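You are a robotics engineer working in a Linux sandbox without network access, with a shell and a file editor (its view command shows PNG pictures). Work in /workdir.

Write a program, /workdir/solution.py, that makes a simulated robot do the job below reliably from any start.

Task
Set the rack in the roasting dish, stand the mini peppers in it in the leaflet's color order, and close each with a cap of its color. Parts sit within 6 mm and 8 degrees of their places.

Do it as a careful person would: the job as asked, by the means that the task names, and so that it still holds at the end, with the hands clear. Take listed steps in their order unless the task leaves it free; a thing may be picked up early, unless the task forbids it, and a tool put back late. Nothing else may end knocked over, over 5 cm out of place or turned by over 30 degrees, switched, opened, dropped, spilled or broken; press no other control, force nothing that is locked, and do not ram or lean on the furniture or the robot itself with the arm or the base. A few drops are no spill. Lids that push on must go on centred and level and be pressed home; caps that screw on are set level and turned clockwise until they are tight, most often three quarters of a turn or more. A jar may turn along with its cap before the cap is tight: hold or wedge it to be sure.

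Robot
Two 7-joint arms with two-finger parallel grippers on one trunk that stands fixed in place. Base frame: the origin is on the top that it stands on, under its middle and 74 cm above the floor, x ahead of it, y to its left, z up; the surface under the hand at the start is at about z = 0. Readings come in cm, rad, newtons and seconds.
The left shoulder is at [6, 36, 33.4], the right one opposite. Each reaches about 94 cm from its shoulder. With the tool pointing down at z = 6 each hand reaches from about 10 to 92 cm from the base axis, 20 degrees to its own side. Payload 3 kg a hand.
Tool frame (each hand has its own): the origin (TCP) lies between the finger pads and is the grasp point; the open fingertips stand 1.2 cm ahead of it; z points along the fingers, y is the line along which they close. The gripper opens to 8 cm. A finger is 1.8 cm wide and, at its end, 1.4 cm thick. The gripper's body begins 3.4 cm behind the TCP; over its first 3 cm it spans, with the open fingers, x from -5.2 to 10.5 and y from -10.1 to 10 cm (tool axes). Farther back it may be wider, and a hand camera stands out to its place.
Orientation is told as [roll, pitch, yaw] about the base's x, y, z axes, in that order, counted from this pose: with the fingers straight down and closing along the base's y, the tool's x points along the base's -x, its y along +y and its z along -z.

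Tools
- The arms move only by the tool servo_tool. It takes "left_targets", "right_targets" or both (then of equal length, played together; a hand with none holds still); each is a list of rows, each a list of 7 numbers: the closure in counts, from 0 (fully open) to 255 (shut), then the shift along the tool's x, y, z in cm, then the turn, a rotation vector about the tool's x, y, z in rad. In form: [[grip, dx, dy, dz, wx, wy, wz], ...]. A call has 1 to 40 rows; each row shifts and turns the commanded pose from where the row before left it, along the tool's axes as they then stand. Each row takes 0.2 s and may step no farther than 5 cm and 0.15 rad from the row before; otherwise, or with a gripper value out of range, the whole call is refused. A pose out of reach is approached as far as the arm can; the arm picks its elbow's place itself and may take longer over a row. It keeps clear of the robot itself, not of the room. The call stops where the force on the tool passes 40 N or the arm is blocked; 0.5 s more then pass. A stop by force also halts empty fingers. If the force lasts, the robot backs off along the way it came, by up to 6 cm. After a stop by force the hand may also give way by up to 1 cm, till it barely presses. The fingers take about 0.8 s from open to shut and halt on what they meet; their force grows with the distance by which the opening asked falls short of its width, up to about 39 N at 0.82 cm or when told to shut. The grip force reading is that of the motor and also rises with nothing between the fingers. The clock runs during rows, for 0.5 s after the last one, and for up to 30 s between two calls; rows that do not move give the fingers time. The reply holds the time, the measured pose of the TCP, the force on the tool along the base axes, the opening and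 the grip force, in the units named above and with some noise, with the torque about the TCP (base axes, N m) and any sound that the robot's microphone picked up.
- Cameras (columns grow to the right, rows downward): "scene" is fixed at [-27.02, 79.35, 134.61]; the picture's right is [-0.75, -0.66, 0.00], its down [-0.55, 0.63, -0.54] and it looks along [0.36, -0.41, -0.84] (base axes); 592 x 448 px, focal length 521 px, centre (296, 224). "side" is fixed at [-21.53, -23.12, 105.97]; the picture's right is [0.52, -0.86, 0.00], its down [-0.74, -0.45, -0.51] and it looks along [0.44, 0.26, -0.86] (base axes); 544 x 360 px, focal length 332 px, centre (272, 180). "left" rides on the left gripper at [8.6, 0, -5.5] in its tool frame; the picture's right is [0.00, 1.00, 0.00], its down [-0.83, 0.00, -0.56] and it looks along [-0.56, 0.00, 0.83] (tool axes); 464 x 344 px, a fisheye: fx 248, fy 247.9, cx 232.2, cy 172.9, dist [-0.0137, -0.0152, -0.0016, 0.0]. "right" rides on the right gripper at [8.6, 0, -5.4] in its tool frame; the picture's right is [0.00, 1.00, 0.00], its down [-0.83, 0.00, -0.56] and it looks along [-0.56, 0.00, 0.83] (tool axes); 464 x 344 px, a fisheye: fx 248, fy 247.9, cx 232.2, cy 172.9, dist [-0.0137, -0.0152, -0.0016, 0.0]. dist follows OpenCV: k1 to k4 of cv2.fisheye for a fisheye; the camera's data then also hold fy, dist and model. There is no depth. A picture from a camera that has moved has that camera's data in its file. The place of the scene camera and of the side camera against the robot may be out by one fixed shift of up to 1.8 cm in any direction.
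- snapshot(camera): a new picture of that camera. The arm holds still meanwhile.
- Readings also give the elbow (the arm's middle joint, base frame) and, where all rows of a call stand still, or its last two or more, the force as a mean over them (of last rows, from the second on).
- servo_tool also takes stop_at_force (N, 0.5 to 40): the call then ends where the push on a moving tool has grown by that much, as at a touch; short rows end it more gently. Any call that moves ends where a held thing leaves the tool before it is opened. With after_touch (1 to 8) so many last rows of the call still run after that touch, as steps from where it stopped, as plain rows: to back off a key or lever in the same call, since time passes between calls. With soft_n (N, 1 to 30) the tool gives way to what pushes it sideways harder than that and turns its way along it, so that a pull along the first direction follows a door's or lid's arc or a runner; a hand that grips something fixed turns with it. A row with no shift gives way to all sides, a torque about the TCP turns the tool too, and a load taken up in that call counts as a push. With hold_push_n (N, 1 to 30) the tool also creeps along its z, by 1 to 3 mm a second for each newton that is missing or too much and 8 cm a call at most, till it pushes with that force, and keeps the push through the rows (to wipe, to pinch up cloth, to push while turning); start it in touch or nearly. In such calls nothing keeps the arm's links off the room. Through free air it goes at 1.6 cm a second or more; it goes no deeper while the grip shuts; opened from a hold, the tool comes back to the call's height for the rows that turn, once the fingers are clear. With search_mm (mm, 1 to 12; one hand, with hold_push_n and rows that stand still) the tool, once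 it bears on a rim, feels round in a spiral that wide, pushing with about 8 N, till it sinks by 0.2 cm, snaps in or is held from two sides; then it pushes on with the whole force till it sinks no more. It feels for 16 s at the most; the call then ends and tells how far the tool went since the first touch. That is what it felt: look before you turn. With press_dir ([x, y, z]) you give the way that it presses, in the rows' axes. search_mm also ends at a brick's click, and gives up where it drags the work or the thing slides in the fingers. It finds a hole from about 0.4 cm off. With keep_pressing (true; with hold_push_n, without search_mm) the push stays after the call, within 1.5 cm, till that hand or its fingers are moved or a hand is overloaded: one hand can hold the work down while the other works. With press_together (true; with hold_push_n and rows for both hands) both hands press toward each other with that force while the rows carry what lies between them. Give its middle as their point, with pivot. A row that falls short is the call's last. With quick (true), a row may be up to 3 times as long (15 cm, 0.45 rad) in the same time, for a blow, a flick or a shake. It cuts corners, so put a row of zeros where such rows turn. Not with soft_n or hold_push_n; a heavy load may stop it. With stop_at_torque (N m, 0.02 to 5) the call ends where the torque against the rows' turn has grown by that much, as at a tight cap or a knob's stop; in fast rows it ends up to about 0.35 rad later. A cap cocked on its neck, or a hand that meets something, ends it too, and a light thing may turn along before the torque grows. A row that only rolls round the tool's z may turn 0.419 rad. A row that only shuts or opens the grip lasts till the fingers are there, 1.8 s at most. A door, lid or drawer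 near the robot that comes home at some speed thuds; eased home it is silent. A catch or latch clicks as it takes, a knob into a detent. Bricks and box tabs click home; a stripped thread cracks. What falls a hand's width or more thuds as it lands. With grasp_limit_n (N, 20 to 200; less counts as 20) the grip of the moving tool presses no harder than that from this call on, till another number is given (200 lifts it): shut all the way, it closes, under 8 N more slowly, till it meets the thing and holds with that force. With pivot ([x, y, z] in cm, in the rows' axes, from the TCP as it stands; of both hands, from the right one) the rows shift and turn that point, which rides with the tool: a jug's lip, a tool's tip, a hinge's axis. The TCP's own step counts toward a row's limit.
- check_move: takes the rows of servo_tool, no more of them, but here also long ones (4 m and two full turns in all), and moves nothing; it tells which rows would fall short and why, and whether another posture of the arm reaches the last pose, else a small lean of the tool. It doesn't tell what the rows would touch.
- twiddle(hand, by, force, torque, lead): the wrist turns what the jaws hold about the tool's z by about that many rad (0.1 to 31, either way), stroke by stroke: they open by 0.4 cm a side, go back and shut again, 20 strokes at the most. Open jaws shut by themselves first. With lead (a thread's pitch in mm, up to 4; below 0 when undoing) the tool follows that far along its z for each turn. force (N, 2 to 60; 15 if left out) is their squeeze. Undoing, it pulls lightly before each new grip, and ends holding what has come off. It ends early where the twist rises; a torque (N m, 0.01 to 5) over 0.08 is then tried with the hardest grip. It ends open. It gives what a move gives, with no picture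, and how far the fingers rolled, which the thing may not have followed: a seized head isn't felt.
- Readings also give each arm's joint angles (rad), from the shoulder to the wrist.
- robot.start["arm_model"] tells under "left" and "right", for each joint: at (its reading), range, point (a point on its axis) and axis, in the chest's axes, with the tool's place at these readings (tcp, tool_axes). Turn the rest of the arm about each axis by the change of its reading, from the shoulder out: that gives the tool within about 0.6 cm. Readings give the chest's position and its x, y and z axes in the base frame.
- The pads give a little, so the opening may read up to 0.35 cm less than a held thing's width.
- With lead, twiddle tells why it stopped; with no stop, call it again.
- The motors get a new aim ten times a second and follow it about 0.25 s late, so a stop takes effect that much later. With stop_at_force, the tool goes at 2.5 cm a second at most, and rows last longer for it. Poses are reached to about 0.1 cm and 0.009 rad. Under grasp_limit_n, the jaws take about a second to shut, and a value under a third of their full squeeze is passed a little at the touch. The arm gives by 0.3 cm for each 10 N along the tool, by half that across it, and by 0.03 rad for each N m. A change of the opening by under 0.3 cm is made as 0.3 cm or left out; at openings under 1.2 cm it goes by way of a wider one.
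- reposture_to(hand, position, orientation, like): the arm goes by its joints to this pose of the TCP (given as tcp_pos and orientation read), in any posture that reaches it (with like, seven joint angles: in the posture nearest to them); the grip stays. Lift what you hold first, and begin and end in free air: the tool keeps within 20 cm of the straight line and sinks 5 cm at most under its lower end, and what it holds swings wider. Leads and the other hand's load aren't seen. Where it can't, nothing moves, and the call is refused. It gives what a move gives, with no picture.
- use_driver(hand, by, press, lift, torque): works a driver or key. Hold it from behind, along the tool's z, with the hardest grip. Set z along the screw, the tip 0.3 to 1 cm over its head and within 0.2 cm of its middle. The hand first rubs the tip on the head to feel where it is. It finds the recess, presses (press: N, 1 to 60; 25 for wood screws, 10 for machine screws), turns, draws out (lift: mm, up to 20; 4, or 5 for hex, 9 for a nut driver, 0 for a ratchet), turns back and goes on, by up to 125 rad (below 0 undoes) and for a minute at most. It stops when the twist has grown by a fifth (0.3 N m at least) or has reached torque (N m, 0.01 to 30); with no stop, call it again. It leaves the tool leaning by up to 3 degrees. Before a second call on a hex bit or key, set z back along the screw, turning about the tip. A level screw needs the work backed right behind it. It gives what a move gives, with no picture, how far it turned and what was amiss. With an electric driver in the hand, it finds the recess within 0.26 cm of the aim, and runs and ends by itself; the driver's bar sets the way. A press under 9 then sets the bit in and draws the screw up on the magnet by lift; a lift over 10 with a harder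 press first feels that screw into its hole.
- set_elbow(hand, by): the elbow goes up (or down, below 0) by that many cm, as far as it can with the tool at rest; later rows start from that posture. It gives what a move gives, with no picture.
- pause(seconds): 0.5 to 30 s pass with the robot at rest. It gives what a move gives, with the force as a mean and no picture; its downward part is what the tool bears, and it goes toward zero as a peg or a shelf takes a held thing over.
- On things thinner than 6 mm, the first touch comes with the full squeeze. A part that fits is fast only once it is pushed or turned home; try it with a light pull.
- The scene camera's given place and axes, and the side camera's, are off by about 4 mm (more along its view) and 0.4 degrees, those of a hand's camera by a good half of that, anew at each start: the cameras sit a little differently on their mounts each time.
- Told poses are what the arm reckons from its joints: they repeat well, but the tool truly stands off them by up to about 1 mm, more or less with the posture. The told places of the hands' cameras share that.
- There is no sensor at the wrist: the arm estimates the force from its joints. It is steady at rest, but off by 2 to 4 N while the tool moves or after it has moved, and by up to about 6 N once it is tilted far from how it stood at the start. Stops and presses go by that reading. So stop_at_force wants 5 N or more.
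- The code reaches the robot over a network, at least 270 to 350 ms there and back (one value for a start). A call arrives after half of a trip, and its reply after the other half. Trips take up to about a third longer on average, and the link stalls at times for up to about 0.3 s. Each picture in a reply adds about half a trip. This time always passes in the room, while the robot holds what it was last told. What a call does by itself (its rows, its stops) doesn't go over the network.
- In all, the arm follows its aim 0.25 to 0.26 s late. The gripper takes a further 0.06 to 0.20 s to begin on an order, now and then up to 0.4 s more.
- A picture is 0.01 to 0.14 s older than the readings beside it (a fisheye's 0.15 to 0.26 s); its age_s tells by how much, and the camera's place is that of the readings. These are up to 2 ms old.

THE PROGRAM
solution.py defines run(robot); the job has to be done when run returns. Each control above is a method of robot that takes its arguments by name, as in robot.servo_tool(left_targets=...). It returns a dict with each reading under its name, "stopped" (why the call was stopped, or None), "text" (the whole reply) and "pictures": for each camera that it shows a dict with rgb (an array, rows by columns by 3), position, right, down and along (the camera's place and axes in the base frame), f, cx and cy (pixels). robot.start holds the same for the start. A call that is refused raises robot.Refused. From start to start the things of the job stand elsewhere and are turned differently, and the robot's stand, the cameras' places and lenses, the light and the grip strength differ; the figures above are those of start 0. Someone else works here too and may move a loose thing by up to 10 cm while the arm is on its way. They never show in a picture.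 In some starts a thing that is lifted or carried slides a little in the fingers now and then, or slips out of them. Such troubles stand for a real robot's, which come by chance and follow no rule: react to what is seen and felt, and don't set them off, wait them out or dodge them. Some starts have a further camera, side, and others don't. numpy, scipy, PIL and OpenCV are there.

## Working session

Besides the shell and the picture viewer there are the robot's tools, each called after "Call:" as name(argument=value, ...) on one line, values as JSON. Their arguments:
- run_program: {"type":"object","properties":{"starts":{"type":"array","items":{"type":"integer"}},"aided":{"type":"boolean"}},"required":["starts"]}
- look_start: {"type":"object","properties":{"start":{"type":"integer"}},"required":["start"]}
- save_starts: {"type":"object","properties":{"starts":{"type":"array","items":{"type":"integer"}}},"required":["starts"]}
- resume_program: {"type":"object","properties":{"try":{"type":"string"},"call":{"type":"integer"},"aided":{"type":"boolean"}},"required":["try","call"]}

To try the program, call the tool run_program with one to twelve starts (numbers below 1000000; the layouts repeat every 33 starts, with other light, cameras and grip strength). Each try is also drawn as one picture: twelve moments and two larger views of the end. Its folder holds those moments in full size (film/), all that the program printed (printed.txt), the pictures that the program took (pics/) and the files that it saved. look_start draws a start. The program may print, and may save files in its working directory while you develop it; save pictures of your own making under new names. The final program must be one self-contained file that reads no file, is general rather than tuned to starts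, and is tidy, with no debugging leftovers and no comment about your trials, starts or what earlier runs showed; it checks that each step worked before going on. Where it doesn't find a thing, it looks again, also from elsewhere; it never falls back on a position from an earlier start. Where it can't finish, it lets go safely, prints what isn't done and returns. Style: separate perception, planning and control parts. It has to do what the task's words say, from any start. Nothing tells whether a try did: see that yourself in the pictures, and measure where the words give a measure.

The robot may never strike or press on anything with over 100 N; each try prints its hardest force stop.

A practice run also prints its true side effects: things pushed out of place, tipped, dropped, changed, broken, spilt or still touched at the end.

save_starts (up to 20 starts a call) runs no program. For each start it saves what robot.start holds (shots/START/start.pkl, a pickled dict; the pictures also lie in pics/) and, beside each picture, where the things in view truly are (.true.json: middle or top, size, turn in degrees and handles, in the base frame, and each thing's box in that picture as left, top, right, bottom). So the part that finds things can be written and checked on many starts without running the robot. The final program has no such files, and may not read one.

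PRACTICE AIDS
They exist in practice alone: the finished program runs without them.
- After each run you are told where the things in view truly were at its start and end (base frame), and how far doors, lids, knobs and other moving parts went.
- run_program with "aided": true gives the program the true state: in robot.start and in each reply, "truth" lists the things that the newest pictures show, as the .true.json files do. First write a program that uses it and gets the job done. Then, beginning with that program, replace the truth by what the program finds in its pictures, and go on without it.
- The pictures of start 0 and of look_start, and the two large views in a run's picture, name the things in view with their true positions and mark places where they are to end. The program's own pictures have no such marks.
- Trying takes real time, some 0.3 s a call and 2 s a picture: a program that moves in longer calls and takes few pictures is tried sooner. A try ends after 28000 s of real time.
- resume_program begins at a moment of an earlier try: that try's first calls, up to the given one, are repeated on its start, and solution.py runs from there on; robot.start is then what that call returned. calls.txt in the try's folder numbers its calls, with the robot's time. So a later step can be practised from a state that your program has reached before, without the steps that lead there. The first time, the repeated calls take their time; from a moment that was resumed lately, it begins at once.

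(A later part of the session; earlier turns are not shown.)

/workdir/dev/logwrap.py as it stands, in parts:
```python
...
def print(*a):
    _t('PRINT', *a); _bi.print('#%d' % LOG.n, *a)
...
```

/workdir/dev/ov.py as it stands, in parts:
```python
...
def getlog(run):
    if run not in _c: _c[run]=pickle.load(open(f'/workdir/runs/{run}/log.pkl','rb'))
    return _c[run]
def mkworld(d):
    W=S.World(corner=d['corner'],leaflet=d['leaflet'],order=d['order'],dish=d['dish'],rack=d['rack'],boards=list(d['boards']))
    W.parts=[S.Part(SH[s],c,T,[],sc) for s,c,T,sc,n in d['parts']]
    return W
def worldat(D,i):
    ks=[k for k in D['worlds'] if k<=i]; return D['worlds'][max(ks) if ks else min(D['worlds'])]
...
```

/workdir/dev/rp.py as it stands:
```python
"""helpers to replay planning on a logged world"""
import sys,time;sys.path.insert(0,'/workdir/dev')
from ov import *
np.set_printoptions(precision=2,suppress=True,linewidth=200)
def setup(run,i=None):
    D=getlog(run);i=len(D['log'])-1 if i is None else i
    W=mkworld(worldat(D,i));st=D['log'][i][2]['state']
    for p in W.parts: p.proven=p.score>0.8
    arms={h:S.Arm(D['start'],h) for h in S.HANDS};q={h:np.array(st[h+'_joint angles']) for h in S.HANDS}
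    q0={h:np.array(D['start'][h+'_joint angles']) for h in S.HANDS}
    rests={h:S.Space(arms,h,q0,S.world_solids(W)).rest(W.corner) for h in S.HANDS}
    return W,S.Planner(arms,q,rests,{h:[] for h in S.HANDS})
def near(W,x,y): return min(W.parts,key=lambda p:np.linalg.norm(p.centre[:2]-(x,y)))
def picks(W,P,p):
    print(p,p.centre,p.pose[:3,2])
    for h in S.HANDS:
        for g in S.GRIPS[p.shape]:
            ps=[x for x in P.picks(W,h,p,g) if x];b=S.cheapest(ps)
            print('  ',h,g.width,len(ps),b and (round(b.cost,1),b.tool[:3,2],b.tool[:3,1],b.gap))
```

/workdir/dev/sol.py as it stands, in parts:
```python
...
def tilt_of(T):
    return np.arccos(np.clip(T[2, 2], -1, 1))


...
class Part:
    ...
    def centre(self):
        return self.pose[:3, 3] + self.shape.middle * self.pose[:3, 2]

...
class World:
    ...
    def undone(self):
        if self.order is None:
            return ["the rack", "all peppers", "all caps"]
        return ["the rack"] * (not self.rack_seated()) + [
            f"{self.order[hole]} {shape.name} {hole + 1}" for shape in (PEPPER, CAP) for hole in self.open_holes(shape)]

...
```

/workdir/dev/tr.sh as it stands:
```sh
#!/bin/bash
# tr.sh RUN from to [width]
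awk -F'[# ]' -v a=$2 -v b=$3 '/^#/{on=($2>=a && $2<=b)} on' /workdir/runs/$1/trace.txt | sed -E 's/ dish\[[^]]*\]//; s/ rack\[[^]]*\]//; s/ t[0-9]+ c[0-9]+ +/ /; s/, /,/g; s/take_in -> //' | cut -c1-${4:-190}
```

```bash
cd /workdir && bash dev/tr.sh 016_start7 262 350 230
```

```text
#262 repos left [42.37,50.49,12.12] gap 4.49 F [-1.6,0.5,-0.4]   
#263 repos left [27.46,35.19,16.15] gap 4.49 F [-0.7,-0.2,1.7]   
#264 pic65 9P 7C LOAD orange cap c[27.22,35.27,15.28] tilt2 s0.94 v1 intool[-1.12,0.03,1.76]
#264 plan_place -> left tcp[27.6,35.0,7.4] z[-0.62,0.04,-0.78] cost1.2
#265 servo left [27.61,35.01,14.74] gap 4.49 F [-0.3,-0.1,2.0]   
#266 servo left [27.69,35.0,7.54] gap 4.49 F [-1.0,0.0,2.6] {'stop_at_force': 8.0}  
#266 release orange cap c[27.47,35.09,6.67] tilt0 s0.94 v1
#267 servo left [27.69,35.0,7.54] gap 5.71 F [-1.0,0.5,1.8]   
#268 servo left [27.65,35.01,16.47] gap 5.71 F [-0.8,-0.5,0.5]   
#269 pic66 9P 8C
#269 next_move -> green cap hole 6 cost 3.2
#270 repos left [43.87,59.76,11.78] gap 5.71 F [-1.2,-0.4,1.4]   
#271 servo left [43.88,59.76,11.76] gap 7.0 F [-1.4,-0.4,1.2]   
#272 pic67 9P 8C
#272 take green cap c[43.89,59.71,2.12] tilt0 s0.99 v3 | left tcp[43.9,59.7,2.8] z[-0.45,0.23,-0.86] cost0.8 | left tcp[27.1,27.2,7.2] z[-0.48,0.14,-0.87] cost2.3
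#273 servo left [43.83,59.68,8.8] gap 7.0 F [-1.1,-0.9,0.6]   
#274 servo left [43.83,59.75,2.78] gap 7.0 F [-0.4,-0.4,1.4] {'stop_at_force': 8.0}  
#275 servo left [43.83,59.75,2.78] gap 4.42 F [-0.6,-0.4,1.5] {'grasp_limit_n': 20}  
#276 servo left [43.84,59.79,11.75] gap 4.42 F [-0.8,-1.2,0.6]   
#276 plan_place -> left tcp[27.1,27.2,7.2] z[-0.48,0.14,-0.87] cost2.6
#277 repos left [27.11,27.18,16.11] gap 4.46 F [-0.4,0.1,0.8]   
#278 pic68 9P 7C LOAD green cap c[27.2,27.17,15.46] tilt2 s0.95 v1 intool[-1.04,0.01,1.53]
#278 plan_place -> left tcp[27.1,27.2,7.1] z[-0.45,0.28,-0.85] cost1.4
#279 servo left [27.08,27.27,14.52] gap 4.46 F [-0.9,0.7,2.0]   
#280 servo left [27.21,27.29,7.51] gap 4.46 F [0.0,-0.3,2.0] {'stop_at_force': 8.0}  STOP stopped in row 18 (left hand): the force on the tool changed by as much as was asked; the commanded pose now lies on the row's line,as far a
#280 release green cap c[27.28,27.27,6.86] tilt0 s0.95 v1
#281 servo left [27.21,27.29,7.5] gap 5.64 F [-0.2,-0.4,1.7]   
#282 servo left [27.2,27.3,16.51] gap 5.64 F [0.0,-0.1,0.1]   
#283 pic69 9P 8C
#283 next_move -> yellow cap hole 5 cost 3.1
#284 repos left [46.17,51.63,14.64] gap 5.64 F [-0.7,0.0,0.4]   
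#285 repos left [57.11,81.23,10.98] gap 5.64 F [-0.1,-1.2,0.2]   
#286 servo left [57.13,81.23,10.98] gap 7.03 F [-0.4,-0.8,-0.2]   
#287 pic70 9P 8C
#287 take yellow cap c[57.19,81.25,1.32] tilt1 s0.98 v3 | left tcp[57.2,81.3,1.9] z[0.02,0.32,-0.95] cost0.3 | left tcp[26.9,19.2,7.1] z[-0.29,0.18,-0.94] cost2.8
#288 servo left [57.14,81.36,7.91] gap 7.03 F [-0.8,-0.4,0.6]   
#289 servo left [57.18,81.24,1.95] gap 7.03 F [-0.7,-0.6,0.5] {'stop_at_force': 8.0}  
#290 servo left [57.19,81.25,1.88] gap 4.49 F [-0.7,-0.6,0.5] {'grasp_limit_n': 20}  
#291 servo left [57.21,81.22,10.92] gap 4.49 F [-0.6,-0.5,0.0]   
#291 plan_place -> left tcp[26.9,19.2,7.1] z[-0.29,0.18,-0.94] cost2.8
#292 repos left [43.66,47.85,22.6] gap 4.49 F [-1.2,0.3,0.3]   
#293 repos left [26.98,19.14,16.02] gap 4.49 F [-0.7,-0.3,0.7]   
#294 pic71 9P 7C LOAD yellow cap c[26.93,19.19,15.46] tilt2 s0.94 v1 intool[-0.58,0.0,1.66]
#294 plan_place -> left tcp[26.9,19.1,7.1] z[-0.25,0.28,-0.93] cost0.9
#295 servo left [26.99,19.13,14.39] gap 4.49 F [-0.8,-1.1,0.9]   
#296 servo left [26.82,19.13,7.45] gap 4.49 F [-0.9,-0.1,1.1] {'stop_at_force': 8.0}  
#296 release yellow cap c[26.78,19.2,6.89] tilt0 s0.94 v1
#297 servo left [26.82,19.14,7.45] gap 5.68 F [-0.8,0.3,0.3]   
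#298 servo left [26.82,19.22,16.41] gap 5.68 F [-1.0,-0.1,0.2]   
#299 pic72 9P 8C
#299 next_move -> red cap hole 3 cost 4.0
#300 repos left [31.23,29.55,13.77] gap 5.68 F [-1.4,-0.1,1.5]   
#301 repos left [43.84,67.57,11.69] gap 5.68 F [0.4,0.3,1.5]   
#302 servo left [43.85,67.54,11.69] gap 7.0 F [0.4,0.3,1.4]   
#303 pic73 9P 8C
#303 take red cap c[43.84,67.54,2.13] tilt1 s0.97 v3 | left tcp[43.8,67.6,2.7] z[-0.12,0.13,-0.98] cost0.6 | left tcp[36.0,35.0,7.1] z[-0.15,-0.08,-0.98] cost2.2
#304 servo left [43.78,67.58,8.7] gap 7.0 F [-0.2,0.3,1.3]   
#305 servo left [43.91,67.56,2.69] gap 7.0 F [-0.7,0.4,1.3] {'stop_at_force': 8.0}  
#306 servo left [43.92,67.55,2.71] gap 4.52 F [-0.9,0.6,1.4] {'grasp_limit_n': 20}  
#307 servo left [43.97,67.53,11.72] gap 4.52 F [-0.5,-0.1,0.2]   
#307 plan_place -> left tcp[36.1,35.0,7.1] z[-0.15,-0.08,-0.99] cost2.3
#308 repos left [36.13,34.98,16.11] gap 4.52 F [0.1,0.5,1.0]   
#309 pic74 9P 7C LOAD red cap c[36.16,35.14,15.57] tilt4 s0.82 v1 intool[-0.37,0.04,1.7]
#309 plan_place -> left tcp[36.1,34.7,7.0] z[-0.16,-0.01,-0.99] cost1.3
#310 servo left [36.07,34.72,14.29] gap 4.52 F [-1.1,-0.7,1.7]   
#311 servo left [36.02,34.66,7.43] gap 4.52 F [-0.1,-1.4,3.4] {'stop_at_force': 8.0}  
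#311 release red cap c[36.05,34.86,6.9] tilt0 s0.82 v1
#312 servo left [35.96,34.69,7.4] gap 5.71 F [-0.8,-0.9,1.2]   
#313 servo left [35.93,34.64,16.42] gap 5.71 F [-0.6,-0.8,0.0]   
#314 pic75 9P 8C
#314 next_move -> yellow cap hole 2 cost 2.7
#315 repos left [47.37,52.39,11.55] gap 5.71 F [0.1,-0.9,1.0]   
#316 servo left [47.37,52.37,11.55] gap 7.0 F [0.0,-0.8,1.1]   
#317 pic76 9P 8C
#318 repos left [47.37,52.39,11.62] gap 7.0 F [-1.1,-0.1,1.4]   
#319 pic77 9P 8C
#320 repos left [47.29,52.36,11.79] gap 7.0 F [-0.2,-0.6,0.1]   
#321 pic78 9P 8C
#321 take yellow cap c[47.3,52.33,2.19] tilt5 s0.85 v3 | left tcp[47.2,52.3,2.8] z[-0.09,-0.01,-1.0] cost0.2 | left tcp[35.8,27.0,7.1] z[-0.08,0.15,-0.98] cost1.7
#322 servo left [47.15,52.31,8.73] gap 7.0 F [-0.1,0.2,0.2]   
#323 servo left [47.26,52.31,2.74] gap 7.0 F [-0.1,0.0,0.6] {'stop_at_force': 8.0}  
#324 servo left [47.25,52.32,2.74] gap 4.42 F [-0.2,0.1,0.7] {'grasp_limit_n': 20}  
#325 servo left [47.22,52.28,11.66] gap 4.42 F [-0.3,0.0,-0.2]   
#325 plan_place -> left tcp[35.8,27.0,7.1] z[-0.08,0.15,-0.99] cost1.9
#326 repos left [47.21,52.43,17.75] gap 4.42 F [-0.5,0.2,0.6]   
#327 repos left [35.85,26.99,16.06] gap 4.42 F [0.0,0.0,-0.1]   
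#328 pic79 9P 7C LOAD yellow cap c[35.8,26.91,15.41] tilt6 s0.86 v1 intool[-0.26,-0.04,1.83]
#328 plan_place -> left tcp[35.8,27.2,7.1] z[-0.07,0.06,-1.0] cost1.3
#329 servo left [35.81,27.13,14.38] gap 4.42 F [-0.5,-0.1,0.1]   
#330 servo left [35.74,27.16,7.57] gap 4.42 F [-0.3,-0.9,0.1] {'stop_at_force': 8.0}  
#330 release yellow cap c[35.71,27.01,6.93] tilt0 s0.86 v1
#331 servo left [35.73,27.16,7.55] gap 5.61 F [-0.1,-0.6,0.3]   
#332 servo left [35.7,27.11,16.54] gap 5.61 F [-0.9,-1.3,0.6]   
#333 pic80 9P 8C
#333 next_move -> green cap hole 6 cost 4.9
#334 repos left [27.36,27.55,16.28] gap 5.61 F [-0.8,-1.3,0.3]   
#335 servo left [27.38,27.55,16.28] gap 7.0 F [-0.8,-1.3,0.4]   
#336 pic81 9P 8C
#337 repos left [27.24,27.32,16.27] gap 7.0 F [0.0,-1.0,0.2]   
#338 pic82 9P 8C
#338 take green cap c[27.18,27.25,6.54] tilt0 s0.97 v3 | left tcp[27.2,27.3,7.2] z[-0.36,0.35,-0.86] cost0.7 | left tcp[27.1,27.3,7.2] z[-0.43,0.26,-0.87] cost0.9
#339 servo left [27.1,27.27,13.16] gap 7.0 F [-0.3,-1.0,-0.8]   
#340 servo left [27.26,27.33,7.24] gap 7.0 F [0.0,-0.7,-0.1] {'stop_at_force': 8.0}  
#341 servo left [27.26,27.32,7.24] gap 4.75 F [-0.1,-0.7,-0.1] {'grasp_limit_n': 20}  
#342 servo left [27.24,27.36,16.26] gap 4.75 F [-1.3,-1.7,-1.2]   
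#342 plan_place -> left tcp[27.2,27.2,7.2] z[-0.42,0.26,-0.87] cost0.8
#343 repos left [27.15,27.22,16.21] gap 4.75 F [-0.7,-1.3,-0.9]   
#344 pic83 9P 7C LOAD green cap c[26.76,27.51,15.6] tilt15 s0.95 v1 intool[-0.74,0.01,1.61]
#344 plan_place -> None
#344 PRINT Trying again: the green cap could not be set down there.
#344 plan_place -> None
#344 plan_place -> None
#344 plan_place -> None
#344 plan_place -> left tcp[36.2,-15.4,2.7] z[-0.2,-0.69,-0.7] cost4.2
#344 plan_place -> left tcp[36.2,-15.4,2.7] z[-0.2,-0.69,-0.7] cost4.2
#345 repos left [36.43,-6.8,10.64] gap 4.72 F [-1.1,0.3,0.6]   
#346 repos left [36.24,-15.4,11.65] gap 4.75 F [-1.6,0.8,-0.6]   
#347 pic84 9P 7C LOAD green cap c[36.01,-15.86,11.44] tilt2 s0.92 v1 intool[-0.68,0.04,1.32]
#347 plan_place -> None
#347 plan_place -> None
#347 plan_place -> None
#347 plan_place -> None
#347 plan_place -> None
#347 plan_place -> None
#347 plan_place -> left tcp[36.4,-15.9,3.1] z[-0.33,-0.15,-0.93] cost2.4
#347 plan_place -> left tcp[36.4,-15.9,3.1] z[-0.33,-0.15,-0.93] cost2.4
#348 repos left [36.37,-15.86,12.04] gap 4.75 F [-0.4,1.2,-0.3]   
#349 pic85 9P 7C LOAD green cap c[35.88,-15.96,11.77] tilt28 s0.90 v1 intool[-0.56,0.06,1.21]
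#349 plan_place -> left tcp[36.5,-15.8,2.9] z[-0.32,-0.24,-0.92] cost1.5
#350 servo left [36.5,-15.77,9.91] gap 4.75 F [-0.6,1.2,-0.1]   
```

```bash
cd /workdir && cat src/30_parts.py
```

```text
# ----------------------------------------------------------------------------------------------
# Perception: peppers and caps
# ----------------------------------------------------------------------------------------------

AT_REST = springs((3.0, 3.0, 0.25), (0.12, 0.12, 0.6))
IN_A_HOLE = springs((3.0, 3.0, 0.02), (0.005, 0.005, 0.6))
NO_MATCH, FAIR_MATCH, GOOD_MATCH = 0.3, 0.68, 0.8
SIGHT_RANGE, VIEWS_KEPT = 55.0, 3
CROSS = cv2.getStructuringElement(cv2.MORPH_CROSS, (3, 3))


@lru_cache
def mesh(profile, lobes=0.0):
    ring = circle(40) * (1 + lobes * np.cos(np.arange(40) * 4 * 2 * np.pi / 40))[:, None]
    return np.vstack([ring * radius + (0, 0, height) for height, radius in profile])


def body_points(part):
    extra = [mesh(PLUG), mesh(STEM)] if part.shape is CAP else []
    return apply(part.pose, np.vstack([mesh(part.shape.profile, LOBES)] + extra))


def pieces(world, part, eye):
    """What is seen of a part, as convex pieces from back to front: (points, colour label)."""
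    label, eye = LABELS[part.colour], to_local(part.pose, eye)
    skin = apply(part.pose, mesh(part.shape.profile, LOBES))
    if part.shape is CAP:
        plug, calyx, stem = (apply(part.pose, mesh(profile)) for profile in (PLUG, CALYX, STEM))
        if eye[2] < PLUG[1][0]:
            return [(stem, UNSURE), (skin, label), (plug, DULL)]
        return [(skin, label), (calyx, GREEN if label == GREEN else DULL), (stem, UNSURE)]
    if world.rack is not None and within(world.rack, RACK_HALF, part.centre):
        skin[:, 2] = np.maximum(skin[:, 2], world.rack[2, 3] + RACK_TOP)
    if unit(eye - (0, 0, PEPPER_HEIGHT))[2] < 0.25:
        return [(skin, label)]
    return [(skin, label), (apply(part.pose, mesh(MOUTH, LOBES)), HOLLOW)]


def contour(view, points, count):
    """Evenly spaced points on the outline of a convex piece, and the ways out of it."""
    pixels = view.project(points)
    hull = cv2.convexHull(pixels.astype(np.float32), returnPoints=False)[:, 0]
    hull = np.r_[hull, hull[0]]
    run = np.r_[0, np.cumsum(np.linalg.norm(np.diff(pixels[hull], axis=0), axis=1))]
    spots = np.stack([np.interp((np.arange(count) + 0.5) * run[-1] / count, run, column)
                      for column in points[hull].T], -1)
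    along = np.diff(points[hull], axis=0)[np.searchsorted(run, (np.arange(count) + 0.5) * run[-1] / count) - 1]
    normals = unit(np.cross(along, spots - view.eye))
    return spots, normals * np.sign(dot(normals, spots - points.mean(0)))[:, None]


class Backdrop:
    """One picture as the setting of one part: the other parts behind it, and all that hides it."""

    def __init__(self, world, view, part, others):
        self.world, self.view = world, view
        self.behind, self.hidden = np.full(view.blind.shape, DULL, np.uint8), view.blind | view.carried
        sight, distance = unit(part.centre - view.eye), np.linalg.norm(part.centre - view.eye)
        for other in sorted(others, key=lambda other: -np.linalg.norm(other.centre - view.eye)):
            offset = other.centre - view.eye
            if dot(unit(offset), sight) < np.cos(min(12 / np.linalg.norm(offset), 1.0)):
                continue
            for points, label in pieces(world, other, view.eye):
                if np.linalg.norm(offset) < distance:
                    view.fill(self.hidden, points, 1)
                else:
                    view.fill(self.behind, points, label)

    def visible_share(self, part):
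        offset = part.centre - self.view.eye
        if np.linalg.norm(offset) > SIGHT_RANGE or self.view.screened(part.centre):
            return 0.0
        return 1 - lookup(self.hidden, self.view.project(body_points(part)), outside=1).mean()

    def labels(self, drawn):
        image = self.behind.copy()
        for points, label in drawn:
            self.view.fill(image, points, label)
        return image

    def edges(self, part, reach):
        drawn = pieces(self.world, part, self.view.eye)
        image = self.labels(drawn)
        outlines = [contour(self.view, points, int(8 * np.ptp(points, axis=0).max()))
                    for points, label in drawn if label != UNSURE]
        points, normals = (np.vstack(column) for column in zip(*outlines))
        pixels = self.view.project(points)
        across = 2.0 * unit(self.view.project(points + 0.1 * normals) - pixels)
        inside, outside = lookup(image, pixels - across), lookup(image, pixels + across)
        keep = (inside != outside) & (np.maximum(inside, outside) != UNSURE)
        keep &= lookup(self.hidden, pixels - across, 1) + lookup(self.hidden, pixels + across, 1) == 0
        if keep.sum() < 6:
            return None
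        points, normals, inside, outside = points[keep], normals[keep], inside[keep], outside[keep]
        on_top = to_local(part.pose, points)[:, 2] > PEPPER_HEIGHT - 0.1
        on_rim = on_top & (drawn[-1][1] == HOLLOW) & (inside != HOLLOW)

        def contrast(spots):
            fall = np.zeros((UNSURE,) + spots.shape[:2])
            for label in {*inside, *outside} - {DULL, HOLLOW}:
                fall[label] = falls(self.view.colours[label], spots) / 3
            signal = fall[inside, np.arange(len(spots))] - fall[outside, np.arange(len(spots))]
            darkening = falls(self.view.maps["bright"], spots) / 2
            signal[on_rim] = np.maximum(signal, darkening)[on_rim]
            if reach < 0.7:
                signal[inside == HOLLOW] = -darkening[inside == HOLLOW]
            return signal

        return find_edges(self.view, points, normals, reach, contrast)

    def match(self, part):
        """The overlap of the part's skin with its colour in the picture, from 0 to 1."""
        label, drawn = LABELS[part.colour], pieces(self.world, part, self.view.eye)
        own, near, rim = (np.zeros_like(self.hidden) for _ in range(3))
        for points, _ in drawn:
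            self.view.fill(own, points, 1)
            self.view.fill(near, points + 0.4 * (points - points.mean(0)), 1)
        if drawn[-1][1] == HOLLOW:
            self.view.fill(rim, apply(part.pose, mesh(PEPPER.profile[-1:], LOBES)), 1)
        image = self.labels(drawn)
        crisp = cv2.morphologyEx(image, cv2.MORPH_GRADIENT, CROSS) == 0
        spots = np.nonzero(near & ~self.hidden & (own | (self.behind == DULL)) & (image != UNSURE) & crisp)
        skin, hollow, on_rim = image[spots] == label, image[spots] == HOLLOW, (rim[spots] > 0) & (image[spots] == label)
        colour, bright = self.view.colours[label][spots], self.view.maps["bright"][spots]
        seen, stray = ramp(colour, 0.15, 0.6), ramp(colour, 0.4, 0.9) * (1 - 0.5 * own[spots])
        doubt = ramp(seen[skin].sum() / (skin.sum() + 1), 0.05, 0.25)
        if hollow.sum() > 10 and on_rim.sum() > 10:
            shade = np.median(bright[hollow])
            seen[on_rim] = np.maximum(seen, 0.85 * ramp(bright - shade, 0.3, 0.6))[on_rim]
            stray[hollow] *= ramp(bright[hollow] - np.median(bright[on_rim]), -0.45, -0.15)
            doubt *= 0.6 + 0.4 * ramp(np.median(bright[on_rim]) - shade, 0.0, 0.25)
        stem = self.view.colours[GREEN][(image == UNSURE) & (own > self.hidden)]
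        if len(stem) > 20:
            doubt *= 0.6 + 0.4 * ramp(stem.mean(), 0.0, 0.08)
        return doubt * seen[skin].sum() / (skin.sum() + stray[~skin].sum() + 1)

    def tint(self, part):
        """Above 0 for an orange skin and below for a red one, told by its least glaring pixels."""
        skin = np.zeros_like(self.hidden)
        for points, label in pieces(self.world, part, self.view.eye):
            self.view.fill(skin, points, label == WARM)
        u, v = self.view.chroma[:, skin > self.hidden]
        if len(u) < 50:
            return 0.0
        pure = u + v >= np.percentile(u + v, 70)
        return np.clip(np.mean(v[pure] - 0.6 * (u[pure] - 0.6)) - 0.08, -0.1, 0.1) * min(len(u), 1500)


def rest_levels(world, part, spot):
    """The heights at which the part's lowest point may rest near that spot."""
    ring = spot + 1.5 * circle(8)
    levels = np.zeros(len(ring))
    for half, board in world.boards:
        levels[within(board, half, ring)] = BOARD_TOP
    if world.dish is not None:
        levels[within(world.dish, DISH_HALF, ring)] = DISH_FLOOR
    levels = set(levels)
    if world.rack is not None and within(world.rack, RACK_HALF, spot):
        levels.add(world.rack[2, 3] + RACK_TOP)
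    for other in world.parts:
        if part.shape is CAP and other.shape is PEPPER and np.linalg.norm(other.centre[:2] - spot[:2]) < 2.6:
            levels.add(other.pose[2, 3] + PEPPER_HEIGHT - PLUG[1][0])
    return np.array(sorted(levels))


def settled(world, part, T):
    """The pose, drawn toward a height and a tilt at which the part rests if it is near them."""
    def attraction(misses, width):
        miss = misses[np.argmin(np.abs(misses))]
        return miss / (1 + (miss / width) ** 4)

    lowest = min(body_points(replace(part, pose=T))[::2], key=itemgetter(2))
    drop = attraction(rest_levels(world, part, lowest) - lowest[2], 0.9)
    tip = attraction(np.array(part.shape.rests) - tilt_of(T), 0.15)
    return nudged(T, np.r_[0, 0, drop, tip * unit(np.cross(UP, T[:3, 2]))])


def fit_part(part, backdrops, reaches, anchor=None, stiffness=AT_REST):
    """The part moved onto its edges in the pictures, and scored by the last of them."""
    def gather(T, reach):
        found = [backdrop.edges(replace(part, pose=T), reach) for backdrop in backdrops]
        return [edges for edges in found if edges is not None]

    def standing(T):
        return flat_pose(*T[:2, 3], yaw_of(T), DISH_FLOOR)

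    world = backdrops[0].world
    if anchor is None and world.in_a_hole(part):
        anchor, stiffness = standing, IN_A_HOLE
    anchor = anchor or partial(settled, world, part)
    fitted = replace(part, pose=fit_pose(part.pose, gather, anchor, stiffness, reaches),
                     views=[backdrop.view for backdrop in backdrops])
    fitted.score = backdrops[-1].match(fitted)
    return fitted


def corroborate(world, part, others, earlier):
    """Sharpen a part found in one picture by the earlier ones that agree. Also gives its merit."""
    chosen = [Backdrop(world, part.views[-1], part, others)]
    single = part.score
    for view in sorted(earlier, key=lambda view: np.linalg.norm(view.eye - part.centre)):
        backdrop = Backdrop(world, view, part, others)
        if (len(chosen) == VIEWS_KEPT or any(np.linalg.norm(view.eye - b.view.eye) < 3.0 for b in chosen)
                or backdrop.visible_share(part) < 0.6 or backdrop.match(part) < NO_MATCH):
            continue
        joint = fit_part(part, [backdrop] + chosen, (0.8, 0.5, 0.4, 0.3))
        if joint.score > single - 0.05 and backdrop.match(joint) > FAIR_MATCH:
            part, chosen = joint, [backdrop] + chosen
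            part.proven |= min(joint.score, backdrop.match(joint)) > GOOD_MATCH
    return part, sum(backdrop.match(part) - 0.5 for backdrop in chosen)


def guesses(world, view, pixel, colour):
    """Every way in which a pepper or a cap could rest with its middle at that pixel, and its odds."""
    ways = [(PEPPER, 0, 1, 0.0), (PEPPER, 1, 8, -0.01), (PEPPER, 2, 1, -0.06), (CAP, 0, 1, 0.0), (CAP, 2, 5, -0.06)]
    for shape, rest, count, odds in ways:
        for heading in circle(count):
            tilt = shape.rests[rest]
            part = Part(shape, colour, axis_pose((0, 0, 0), np.sin(tilt) * heading + np.cos(tilt) * UP))
            above = part.centre[2] - body_points(part)[:, 2].min()
            levels = {level for z in (above, above + 5) for level in rest_levels(world, part, view.meet(pixel, z))}
            for level in levels:
                shift = view.meet(pixel, level + above) - part.centre
                yield replace(part, pose=pose(shift) @ part.pose), odds


def identify(world, view, pixel, colour, others, earlier):
    """The part that best explains a patch of colour, or None."""
    tried = [(part, odds) for part, odds in guesses(world, view, pixel, colour)]
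    backdrop = Backdrop(world, view, tried[0][0], others)
    if backdrop.visible_share(tried[0][0]) < 0.5:
        return None
    tried = [(fit_part(part, [backdrop], (1.2, 0.8, 0.5)), odds) for part, odds in tried]
    finalists = []
    for part, odds in sorted(tried, key=lambda entry: -entry[0].credit - entry[1])[:4]:
        part = fit_part(part, [backdrop], (0.5, 0.4, 0.3))
        if part.score > FAIR_MATCH - 0.1:
            part, merit = corroborate(world, part, others, earlier)
            finalists.append((part, merit + odds + part.credit - part.score))
    part = max(finalists, key=itemgetter(1), default=(None,))[0]
    if part is None or part.score < FAIR_MATCH:
        return None
    part.add_tint(backdrop.tint(part))
    return part


def mark(view, mask, world, parts):
    """Paint the parts, a little enlarged, into a mask of the picture."""
    for part in parts:
        for points, _ in pieces(world, part, view.eye) if view.faces(part.centre) else ():
            view.fill(mask, points + 0.12 * (points - points.mean(0)), 1)
    return mask


def patches(world, view, parts):
    """The middles and colours of the patches that none of the parts explains, the biggest first."""
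    taken, found = mark(view, view.blind | view.carried, world, parts), []
    for colour, strength in zip(("red", "yellow", "green"), view.colours):
        mask = ((strength > 0.5) & (taken == 0)).astype(np.uint8)
        filled = np.zeros_like(mask)
        for outline in cv2.findContours(cv2.morphologyEx(mask, cv2.MORPH_CLOSE, np.ones((3, 3))),
                                        cv2.RETR_EXTERNAL, cv2.CHAIN_APPROX_SIMPLE)[0]:
            hull = cv2.convexHull(outline)
            span = np.linalg.norm(view.meet(outline[0, 0], 3.0) - view.eye) / view.focal[0]
            cv2.drawContours(filled, [hull if cv2.contourArea(hull) * span ** 2 < 36 else outline], -1, 1, cv2.FILLED)
        depth = cv2.GaussianBlur(cv2.distanceTransform(np.pad(filled, 1), cv2.DIST_L2, 5)[1:-1, 1:-1], (0, 0), 2)
        while depth.max() > 4:
            row, column = np.unravel_index(np.argmax(depth), depth.shape)
            radius, pixel = float(depth[row, column]), np.array([column, row], float)
            spot = view.meet(pixel, 3.0)
            size = radius * np.linalg.norm(spot - view.eye) / view.focal[0]
            disc = cv2.circle(np.zeros_like(mask), (int(column), int(row)), int(1.6 * radius), 1, cv2.FILLED) > 0
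            depth[disc] = 0
            if size > 1.1 and np.sum(disc & (mask > 0)) > 0.7 * radius ** 2 and spot[0] < world.corner[0] + 3:
                found.append((size, pixel, colour))
    return [entry[1:] for entry in sorted(found, key=lambda entry: -entry[0])]


def review(world, view, part, earlier):
    """Hold a known part against a new picture, and sharpen its pose. Gives whether it is still there."""
    others = world.without(part).parts
    backdrop = Backdrop(world, view, part, others)
    if backdrop.visible_share(part) < 0.7 or world.is_capped(part):
        return True
    distance = np.linalg.norm(view.eye - part.centre)
    seen_closer = any(1.5 * np.linalg.norm(old.eye - part.centre) < distance for old in part.views[-1:])
    fresh = fit_part(part, [backdrop], (0.8, 0.5, 0.4, 0.3))
    if fresh.score < NO_MATCH:
        return False
    matches = fresh.score >= max(FAIR_MATCH, min(part.score, 0.85) - 0.12)
    rival = None
    if (not matches or fresh.oddness > 0.5) and not (seen_closer or world.in_a_hole(part)):
        rival = identify(world, view, view.project(fresh.centre), part.colour, others, [*earlier, *part.views])
    if rival and rival.credit > fresh.credit + 0.1 and rival.score > GOOD_MATCH:
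        part.become(rival)
    elif matches:
        if not (seen_closer and len(part.views) > 1):
            part.become(corroborate(world, fresh, others, part.views)[0])
        part.add_tint(backdrop.tint(fresh))
    else:
        part.score += (0.2 if seen_closer else 0.5) * (fresh.score - part.score)
    return part.score > FAIR_MATCH - 0.08


def update_parts(world, view, earlier, dish_confirmed=True):
    """Bring the known parts in line with a new picture: confirm, move, drop and add them."""
    for part in sorted(world.parts, key=lambda part: np.linalg.norm(part.centre - view.eye)):
        if review(world, view, part, earlier):
            continue
        if world.in_dish(part) and not dish_confirmed:
            world.doubts.add("dish")
            return
        world.parts.remove(part)
        earlier = [*earlier, *part.views]
    for pixel, colour in patches(world, view, world.parts):
        part = identify(world, view, pixel, colour, world.parts, earlier)
        rivals = [other for other in world.parts if part and overlap(part, other)]
        if part and all(part.score > rival.score and not world.is_capped(rival) for rival in rivals):
            world.parts = [other for other in world.parts if other not in rivals] + [part]


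def overlap(part, other):
    return np.linalg.norm(part.centre - other.centre) < (3.8 if part.shape is other.shape is PEPPER else 2.3)
```

```bash
cd /workdir && export OMP_NUM_THREADS=1 && cat > dev/q.py <<'E'
import sys;sys.path.insert(0,'/workdir/dev')
from rp import *
run='016_start7'
for i in (66,69,72,75,78,80,81,82):
    D=getlog(run);W=mkworld(worldat(D,i))
    print(i,'rack',W.rack[:3,3],'undone',W.undone())
    for p in W.parts:
        if np.linalg.norm(p.centre[:2]-(27.2,27.2))<3: print('   ',p,p.centre,round(np.degrees(S.tilt_of(p.pose)),1),round(p.score,2))
E
python3 dev/q.py; python3 dev/ov.py 016_start7 3 1.2 69 78 80 81 82 83
```

```text
66 rack [31.58 23.19  0.4 ] undone ['orange cap 1', 'green cap 2', 'yellow cap 3', 'red cap 4', 'red cap 5', 'yellow cap 6', 'green cap 7']
    green pepper [27.16 27.26  3.3 ] 0.0 0.98
69 rack [31.58 23.19  0.4 ] undone ['orange cap 1', 'green cap 2', 'yellow cap 3', 'red cap 4', 'red cap 5', 'yellow cap 6']
    green pepper [27.16 27.26  3.3 ] 0.0 0.98
    green cap [27.12 27.23  6.6 ] 0.6 0.98
72 rack [31.58 23.19  0.4 ] undone ['orange cap 1', 'green cap 2', 'yellow cap 3', 'red cap 4', 'red cap 5']
    green pepper [27.16 27.26  3.3 ] 0.0 0.98
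    green cap [27.08 27.26  6.66] 0.9 0.97
75 rack [31.58 23.19  0.4 ] undone ['orange cap 1', 'green cap 2', 'yellow cap 3', 'red cap 5']
    green pepper [27.16 27.26  3.3 ] 0.0 0.98
    green cap [27.18 27.3   6.58] 1.3 1.0
78 rack [31.58 23.19  0.4 ] undone ['orange cap 1', 'green cap 2', 'yellow cap 3', 'red cap 5']
    green pepper [27.16 27.26  3.3 ] 0.0 0.98
    green cap [27.18 27.3   6.58] 1.3 1.0
80 rack [31.58 23.19  0.4 ] undone ['orange cap 1', 'green cap 2', 'red cap 5', 'green cap 7']
    green pepper [27.16 27.26  3.3 ] 0.0 0.98
    green cap [27.35 27.44  6.63] 8.4 0.99
81 rack [31.58 23.19  0.4 ] undone ['orange cap 1', 'green cap 2', 'red cap 5']
    green pepper [27.16 27.26  3.3 ] 0.0 0.98
    green cap [27.22 27.29  6.57] 1.9 0.97
82 rack [31.58 23.19  0.4 ] undone ['orange cap 1', 'green cap 2', 'red cap 5']
    green pepper [27.16 27.26  3.3 ] 0.0 0.98
    green cap [27.18 27.25  6.54] 0.4 0.97
```

View /workdir/view/a.png

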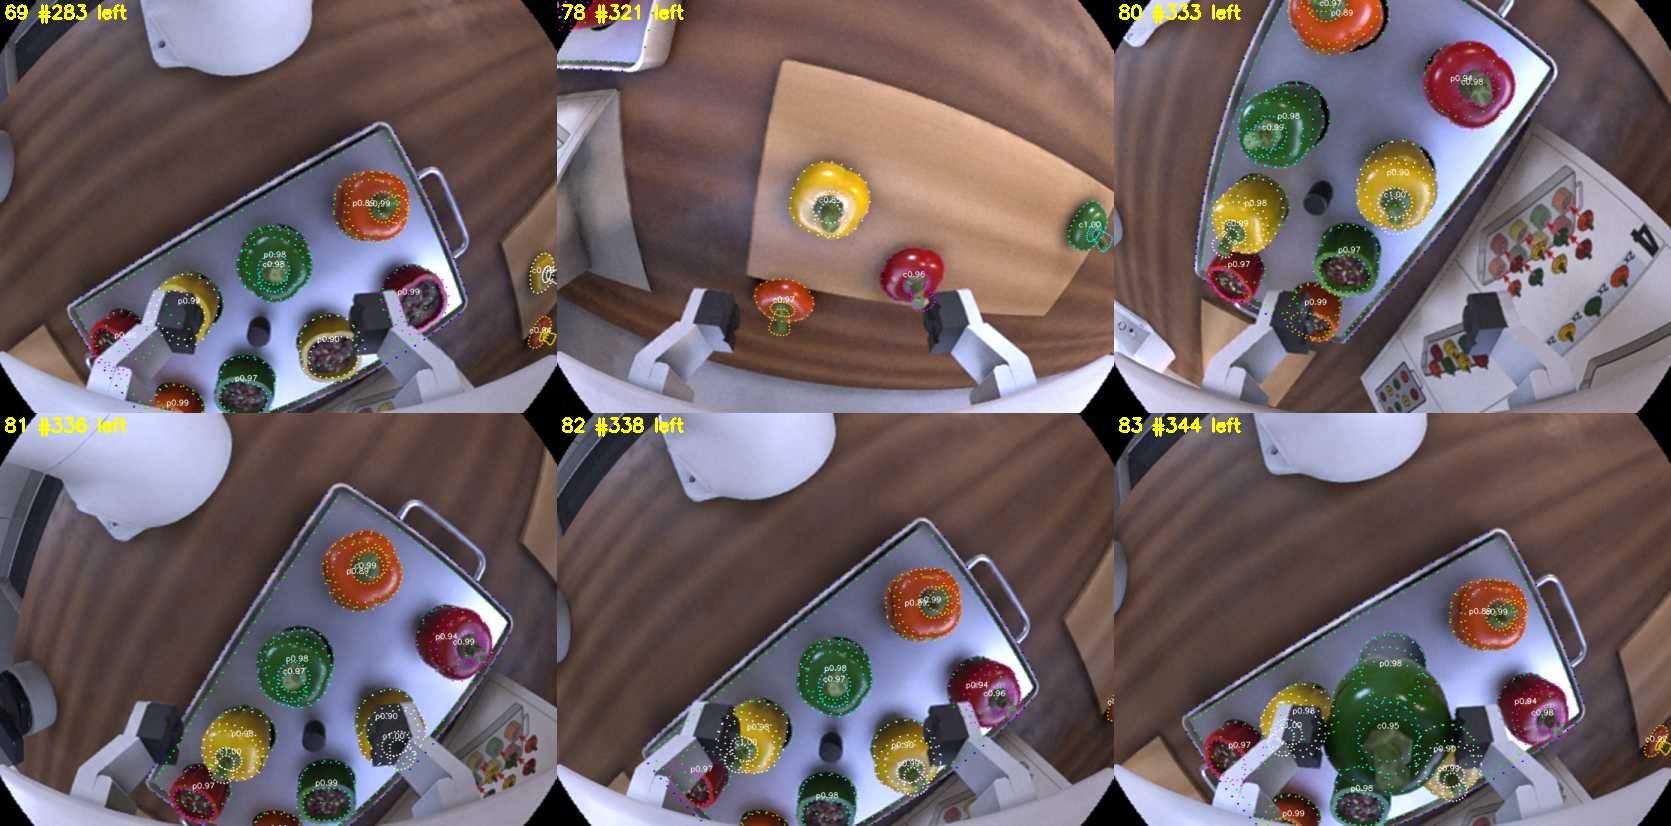

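```bash
cd /workdir && grep -h "STOP" runs/01[3-6]*/trace.txt | grep -v "as much as was asked" | sed -E 's/.*STOP //' | cut -c1-260 | sed -E 's/[0-9]+(\.[0-9]+)?/N/g' | sort | uniq -c | sort -rn | head -20; grep -h "TEXT" runs/01[3-6]*/trace.txt | sed -E 's/.*TEXT //' | sed -E 's/[0-9]+(\.[0-9]+)?/N/g' | cut -c1-260 | sort | uniq -c | sort -rn | head -20
```

```text
     17 stopped (left hand): the force on the tool passed its limit at N N (the readings are from after the stop); the commanded pose is now the measured one
      5 stopped in row N (right hand): the held thing left the tool; the commanded pose is now the measured one
      4 stopped (right hand): the force on the tool passed its limit at N N (the readings are from after the stop); the commanded pose is now the measured on
      2 stopped (right hand): the arm was blocked; the commanded pose is now the measured one
      1 stopped in row N (right hand): the arm was blocked; the commanded pose is now the measured one
      1 stopped in row N (right hand): the arm was blocked (hand on something outside); the commanded pose is now the measured one
      1 stopped in row N (left hand): the held thing left the tool; the commanded pose is now the measured one
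      1 stopped in row N (left hand): the arm was blocked (forearm on something outside); the commanded pose is now the measured one
      1 stopped (left hand): the held thing left the tool; the commanded pose is now the measured one
      4 ['the right wrist leant on something, up to N N', 'hardest press of base, trunk or arm so far: N N']
      1 ['the right wrist leant on something, up to N N']
      1 ['the left forearm leant on something, up to N N', 'hardest press of base, trunk or arm so far: N N']
      1 ['heard: thud']
```

```bash
cd /workdir && bash dev/tr.sh 016_start7 152 166 330; echo; bash dev/tr.sh 016_start3 62 69 330; cat dev/build.py; ls dev
```

```text
#152 pic40 8P 8C
#152 next_move -> green pepper hole 1 cost 5.7
#153 repos right [41.94,-12.28,12.89] gap 6.01 F [2.5,-0.2,-1.0]   
#154 repos right [46.58,-30.26,11.95] gap 6.01 F [0.9,0.5,0.7]   
#155 servo right [46.58,-30.25,11.91] gap 7.33 F [1.1,1.1,0.4]   
#156 pic41 8P 8C
#156 take green pepper c[45.37,-30.42,2.57] tilt90 s0.99 v3 | right tcp[46.7,-30.2,2.8] z[-0.76,-0.11,-0.64] cost2.6 | right tcp[35.9,18.8,4.6] z[-0.44,0.47,-0.77] cost3.5
#157 servo right [45.41,-30.13,9.35] gap 7.33 F [3.8,-0.6,0.8]   STOP stopped in row 3 (right hand): the arm was blocked (hand on something outside); the commanded pose is now the measured one
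#157 TEXT ['the right wrist leant on something,up to 57 N','hardest press of base,trunk or arm so far: 55 N']
#158 servo right [46.66,-30.29,2.83] gap 7.33 F [2.7,-0.4,1.5] {'stop_at_force': 8.0}  
#159 servo right [46.67,-30.29,2.84] gap 4.82 F [2.7,-0.2,1.7] {'grasp_limit_n': 20}  
#160 servo right [46.24,-30.34,9.48] gap 4.82 F [1.7,-0.2,-1.4]   STOP stopped in row 6 (right hand): the arm was blocked; the commanded pose is now the measured one
#160 TEXT ['the right wrist leant on something,up to 26 N','hardest press of base,trunk or arm so far: 55 N']
#160 plan_place -> right tcp[35.9,18.8,4.6] z[-0.44,0.47,-0.77] cost3.5
#161 repos right [46.22,-29.61,9.62] gap 4.82 F [3.2,-4.4,-0.3]  dq[-0.1,0.3,-0.4,0.0,-0.2,-0.2,0.7] STOP stopped (right hand): the arm was blocked; the commanded pose is now the measured one
#161 TEXT ['the right wrist leant on something,up to 26 N','hardest press of base,trunk or arm so far: 55 N']
#162 repos right [38.53,-0.12,33.5] gap 4.82 F [1.8,-0.4,-3.1]   
#162 TEXT ['the right wrist leant on something,up to 12 N','hardest press of base,trunk or arm so far: 55 N']
#163 repos right [35.97,18.79,13.64] gap 4.82 F [2.5,-1.9,-0.5]   
#164 pic42 7P 8C LOAD green pepper c[35.29,19.66,12.38] tilt13 s0.98 v1 intool[2.29,-0.03,3.41]
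#164 plan_place -> None
#164 PRINT Trying again: the green pepper could not be set down there.
#164 plan_place -> None
#164 plan_place -> None
#164 plan_place -> None
#164 plan_place -> None
#164 plan_place -> None
#164 plan_place -> right tcp[35.0,-10.4,5.4] z[-0.6,0.18,-0.78] cost2.3
#164 plan_place -> right tcp[35.0,-10.4,5.4] z[-0.6,0.18,-0.78] cost2.3
#165 repos right [34.99,-10.39,14.41] gap 4.82 F [0.9,-0.1,-1.0]   
#166 pic43 7P 8C LOAD green pepper c[34.09,-9.98,13.13] tilt12 s0.98 v1 intool[2.3,-0.06,3.43]
#166 plan_place -> right tcp[34.9,-10.2,5.4] z[-0.6,0.02,-0.8] cost1.0

#62 servo right [24.46,29.8,4.57] gap 6.03 F [2.1,-0.6,3.2]   
#63 servo right [24.43,29.76,13.62] gap 6.03 F [0.0,0.2,1.1]   
#64 pic21 9P 8C
#64 next_move -> green pepper hole 6 cost 5.2
#65 repos right [46.82,-8.69,30.3] gap 6.03 F [0.0,-3.4,-0.4]   
#66 repos right [46.46,-36.53,13.4] gap 6.03 F [1.8,0.3,1.1]   STOP stopped (right hand): the arm was blocked; the commanded pose is now the measured one
#66 TEXT ['the right wrist leant on something,up to 89 N']
#67 repos right [45.34,-38.85,12.07] gap 6.03 F [0.0,0.2,2.1]   
#68 servo right [45.35,-38.84,12.15] gap 7.33 F [0.1,1.1,3.8]   
#69 pic22 9P 8C
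#69 take green pepper c[44.24,-38.62,2.58] tilt73 s0.99 v3 | right tcp[45.4,-38.9,3.2] z[-0.67,0.13,-0.73] cost0.9 | right tcp[25.7,21.7,4.6] z[-0.19,0.46,-0.87] cost2.9
import sys,glob
s=''.join(open(f).read() for f in sorted(glob.glob('/workdir/src/*.py'))).rstrip('\n')+'\n'
open('/workdir/dev/sol.py','w').write(s)
if len(sys.argv)>1:
    for f in sys.argv[1:]:
        if f!='final': s+='\n\n'+open(f'/workdir/dev/{f}.py').read()
    open('/workdir/solution.py','w').write(s)
base.py
build.py
cam.py
colstat.py
data.py
e1.py
e2.py
e3.py
e4.py
e5.py
e6.py
e7.py
e8.py
ed.py
evalone.py
evalparts.py
fitrule.py
fitshape.py
hits.sh
judge.py
kin.py
labels.py
lint.py
logwrap.py
maps.py
mlp.py
mont.py
mounts.pkl
ov.py
parts.pkl
q.py
rp.py
scatter.py
showlog.py
sol.py
summ.py
t1.py
t2.py
tr.sh
wire.py
worlds.pkl
```

```bash
cd /workdir && cat dev/logwrap.py; ls runs/016_start7; sed -n 155,163p runs/016_start7/calls.txt | cut -c1-400
```

```text
import pickle as _pk, time as _tm, traceback as _tb, builtins as _bi
_run = run
_OUT = []
def _t(*a):
    _OUT.append('#%d t%.0f c%.0f ' % (LOG.n, LOG.state['t'], _tm.process_time() - _T0) + ' '.join(str(x) for x in a))
def print(*a):
    _t('PRINT', *a); _bi.print('#%d' % LOG.n, *a)
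def _r(x, n=1): return np.round(np.asarray(x, float), n).tolist()
def _p(p): return '%s c%s tilt%.0f s%.2f v%d' % (p, _r(p.centre, 2), np.degrees(tilt_of(p.pose)), p.score, len(p.views)) + ('' if p.proven else ' UNPROVEN')
def _stop(s): return '%s tcp%s z%s cost%.1f' % (s.hand, _r(s.tool[:3, 3]), _r(s.tool[:3, 2], 2), s.cost)
class _Logged:
    def __init__(s, r):
        s._r = r; s.start = r.start; s.Refused = r.Refused; s.log = []; s.state = r.start; s.n = 0; s.worlds = {}
    def __getattr__(s, name):
        def call(**kw):
            s.n += 1
            try: rep = getattr(s._r, name)(**kw)
            except s.Refused as e:
                _t('REFUSED', name, kw.get('hand'), _r(kw.get('position', 0)), _r(kw.get('like', 0), 2), e); raise
            if 'left_tcp_pos' in rep: s.state = rep
            h = kw.get('hand') or kw.get('camera') or ('left' if 'left_targets' in kw else 'right')
            if name != 'snapshot':
                _t('  ', name[:5], h, _r(rep[h + '_tcp_pos'], 2), 'gap', rep[h + '_finger_gap'], 'F', _r(rep[h + '_ft_force']),
                   {k: v for k, v in kw.items() if k not in ('left_targets', 'right_targets', 'hand', 'position', 'orientation', 'like')} or '',
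                   'dq%s' % _r(np.array(rep[h + '_joint angles']) - kw['like'], 1) if 'like' in kw and np.abs(np.array(rep[h + '_joint angles']) - kw['like']).max() > 0.15 else '',
                   'STOP ' + rep['stopped'][:150] if rep.get('stopped') else '')
            extra = [l for l in rep['text'].split('\n') if not l.startswith(('left', 'right', 'chest', 't:', 'head', 'taken', 'stopped', 'stops so far', 'hardest press'))]
            if extra: _t('TEXT', extra)
            if name == 'snapshot':
                rep['state'] = {k: v for k, v in s.state.items() if k not in ('pictures', 'truth', 'text', 'arm_model')}
                s.log.append(('#%d' % s.n, kw['camera'], rep))
            return rep
        return call
def _wrap(cls, name, before=None, after=None):
    f = getattr(cls, name)
    def g(self, *a, **k):
        m = before and before(self, *a, **k)
        if m is not None: _t(name, m)
        out = f(self, *a, **k)
        if after:
            m = after(self, out, *a, **k)
            if m is not None: _t(name, '->', m)
        return out
    setattr(cls, name, g)
def _dump(job):
    w = job.world
    return dict(corner=w.corner, leaflet=w.leaflet, order=w.order, dish=w.dish, rack=w.rack, boards=list(w.boards), mounts=dict(job.mounts),
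                parts=[(p.shape.name, p.colour, p.pose, p.score, len(p.views)) for p in w.parts],
                load=job.load and (job.load.part.shape.name, job.load.part.colour, job.carried().pose, job.load.part.score))
def _after_look(job, view, *a, **k):
    LOG.worlds[len(LOG.log) - 1] = _dump(job); w = job.world
    m = 'pic%d %dP %dC dish%s' % (len(LOG.log) - 1, sum(p.shape is PEPPER for p in w.parts), sum(p.shape is CAP for p in w.parts), _r([*w.dish[:2, 3], np.degrees(yaw_of(w.dish))], 2))
    if w.rack is not None: m += ' rack%s' % _r([*w.rack[:3, 3], np.degrees(yaw_of(w.rack))], 2)
    if job.load: m += ' LOAD ' + _p(job.carried()) + ' intool%s' % _r(job.load.in_tool[:3, 3], 2)
    return m
_wrap(Job, 'take_in', after=_after_look)
_wrap(Job, 'clear_up', before=lambda j: str(j.world.doubts) + _after_look(j, None) if j.world.doubts else None)
_wrap(Job, 'survey', after=lambda j, o: '\n   '.join([str(j.world.order)] + [_p(p) for p in j.world.parts]))
_wrap(Job, 'take', before=lambda j, t, *a: _p(t.part) + ' | ' + _stop(t.pick) + ' | ' + _stop(t.place))
_wrap(Job, 'release', before=lambda j, *a: _p(j.carried()))
_wrap(Job, 'plan_place', after=lambda j, o, *a: _stop(o) if o else 'None')
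_wrap(Job, 'search', before=lambda j, *a: '')
_wrap(Planner, 'next_move', after=lambda j, o, *a: o and '%s hole %s cost %.1f' % (o.transfer.part, o.hole, o.transfer.cost))
_wrap(Job, 'stand_back', before=lambda j: '\n   '.join([''] + [_p(p) for p in j.world.parts]))
def run(robot):
    global LOG, _T0
    LOG = _Logged(robot); _T0 = _tm.process_time()
    try: _run(LOG)
    except Exception: print(_tb.format_exc()[-1200:])
    finally:
        _pk.dump(dict(start=robot.start, log=LOG.log, worlds=LOG.worlds), open('log.pkl', 'wb')); open('trace.txt', 'w').write('\n'.join(_OUT) + '\n')
        _bi.print('cpu %.0f' % (_tm.process_time() - _T0), 'pics', len(LOG.log), 't', LOG.state['t'])
calls.txt
film
film.png
log.pkl
pics
printed.txt
solution.py
trace.txt
155 333.2 s servo_tool
156 333.5 s snapshot
157 336.5 s servo_tool
158 340.7 s servo_tool
159 343.0 s servo_tool
160 345.0 s servo_tool
161 346.3 s reposture_to
162 348.8 s reposture_to
163 351.4 s reposture_to
```

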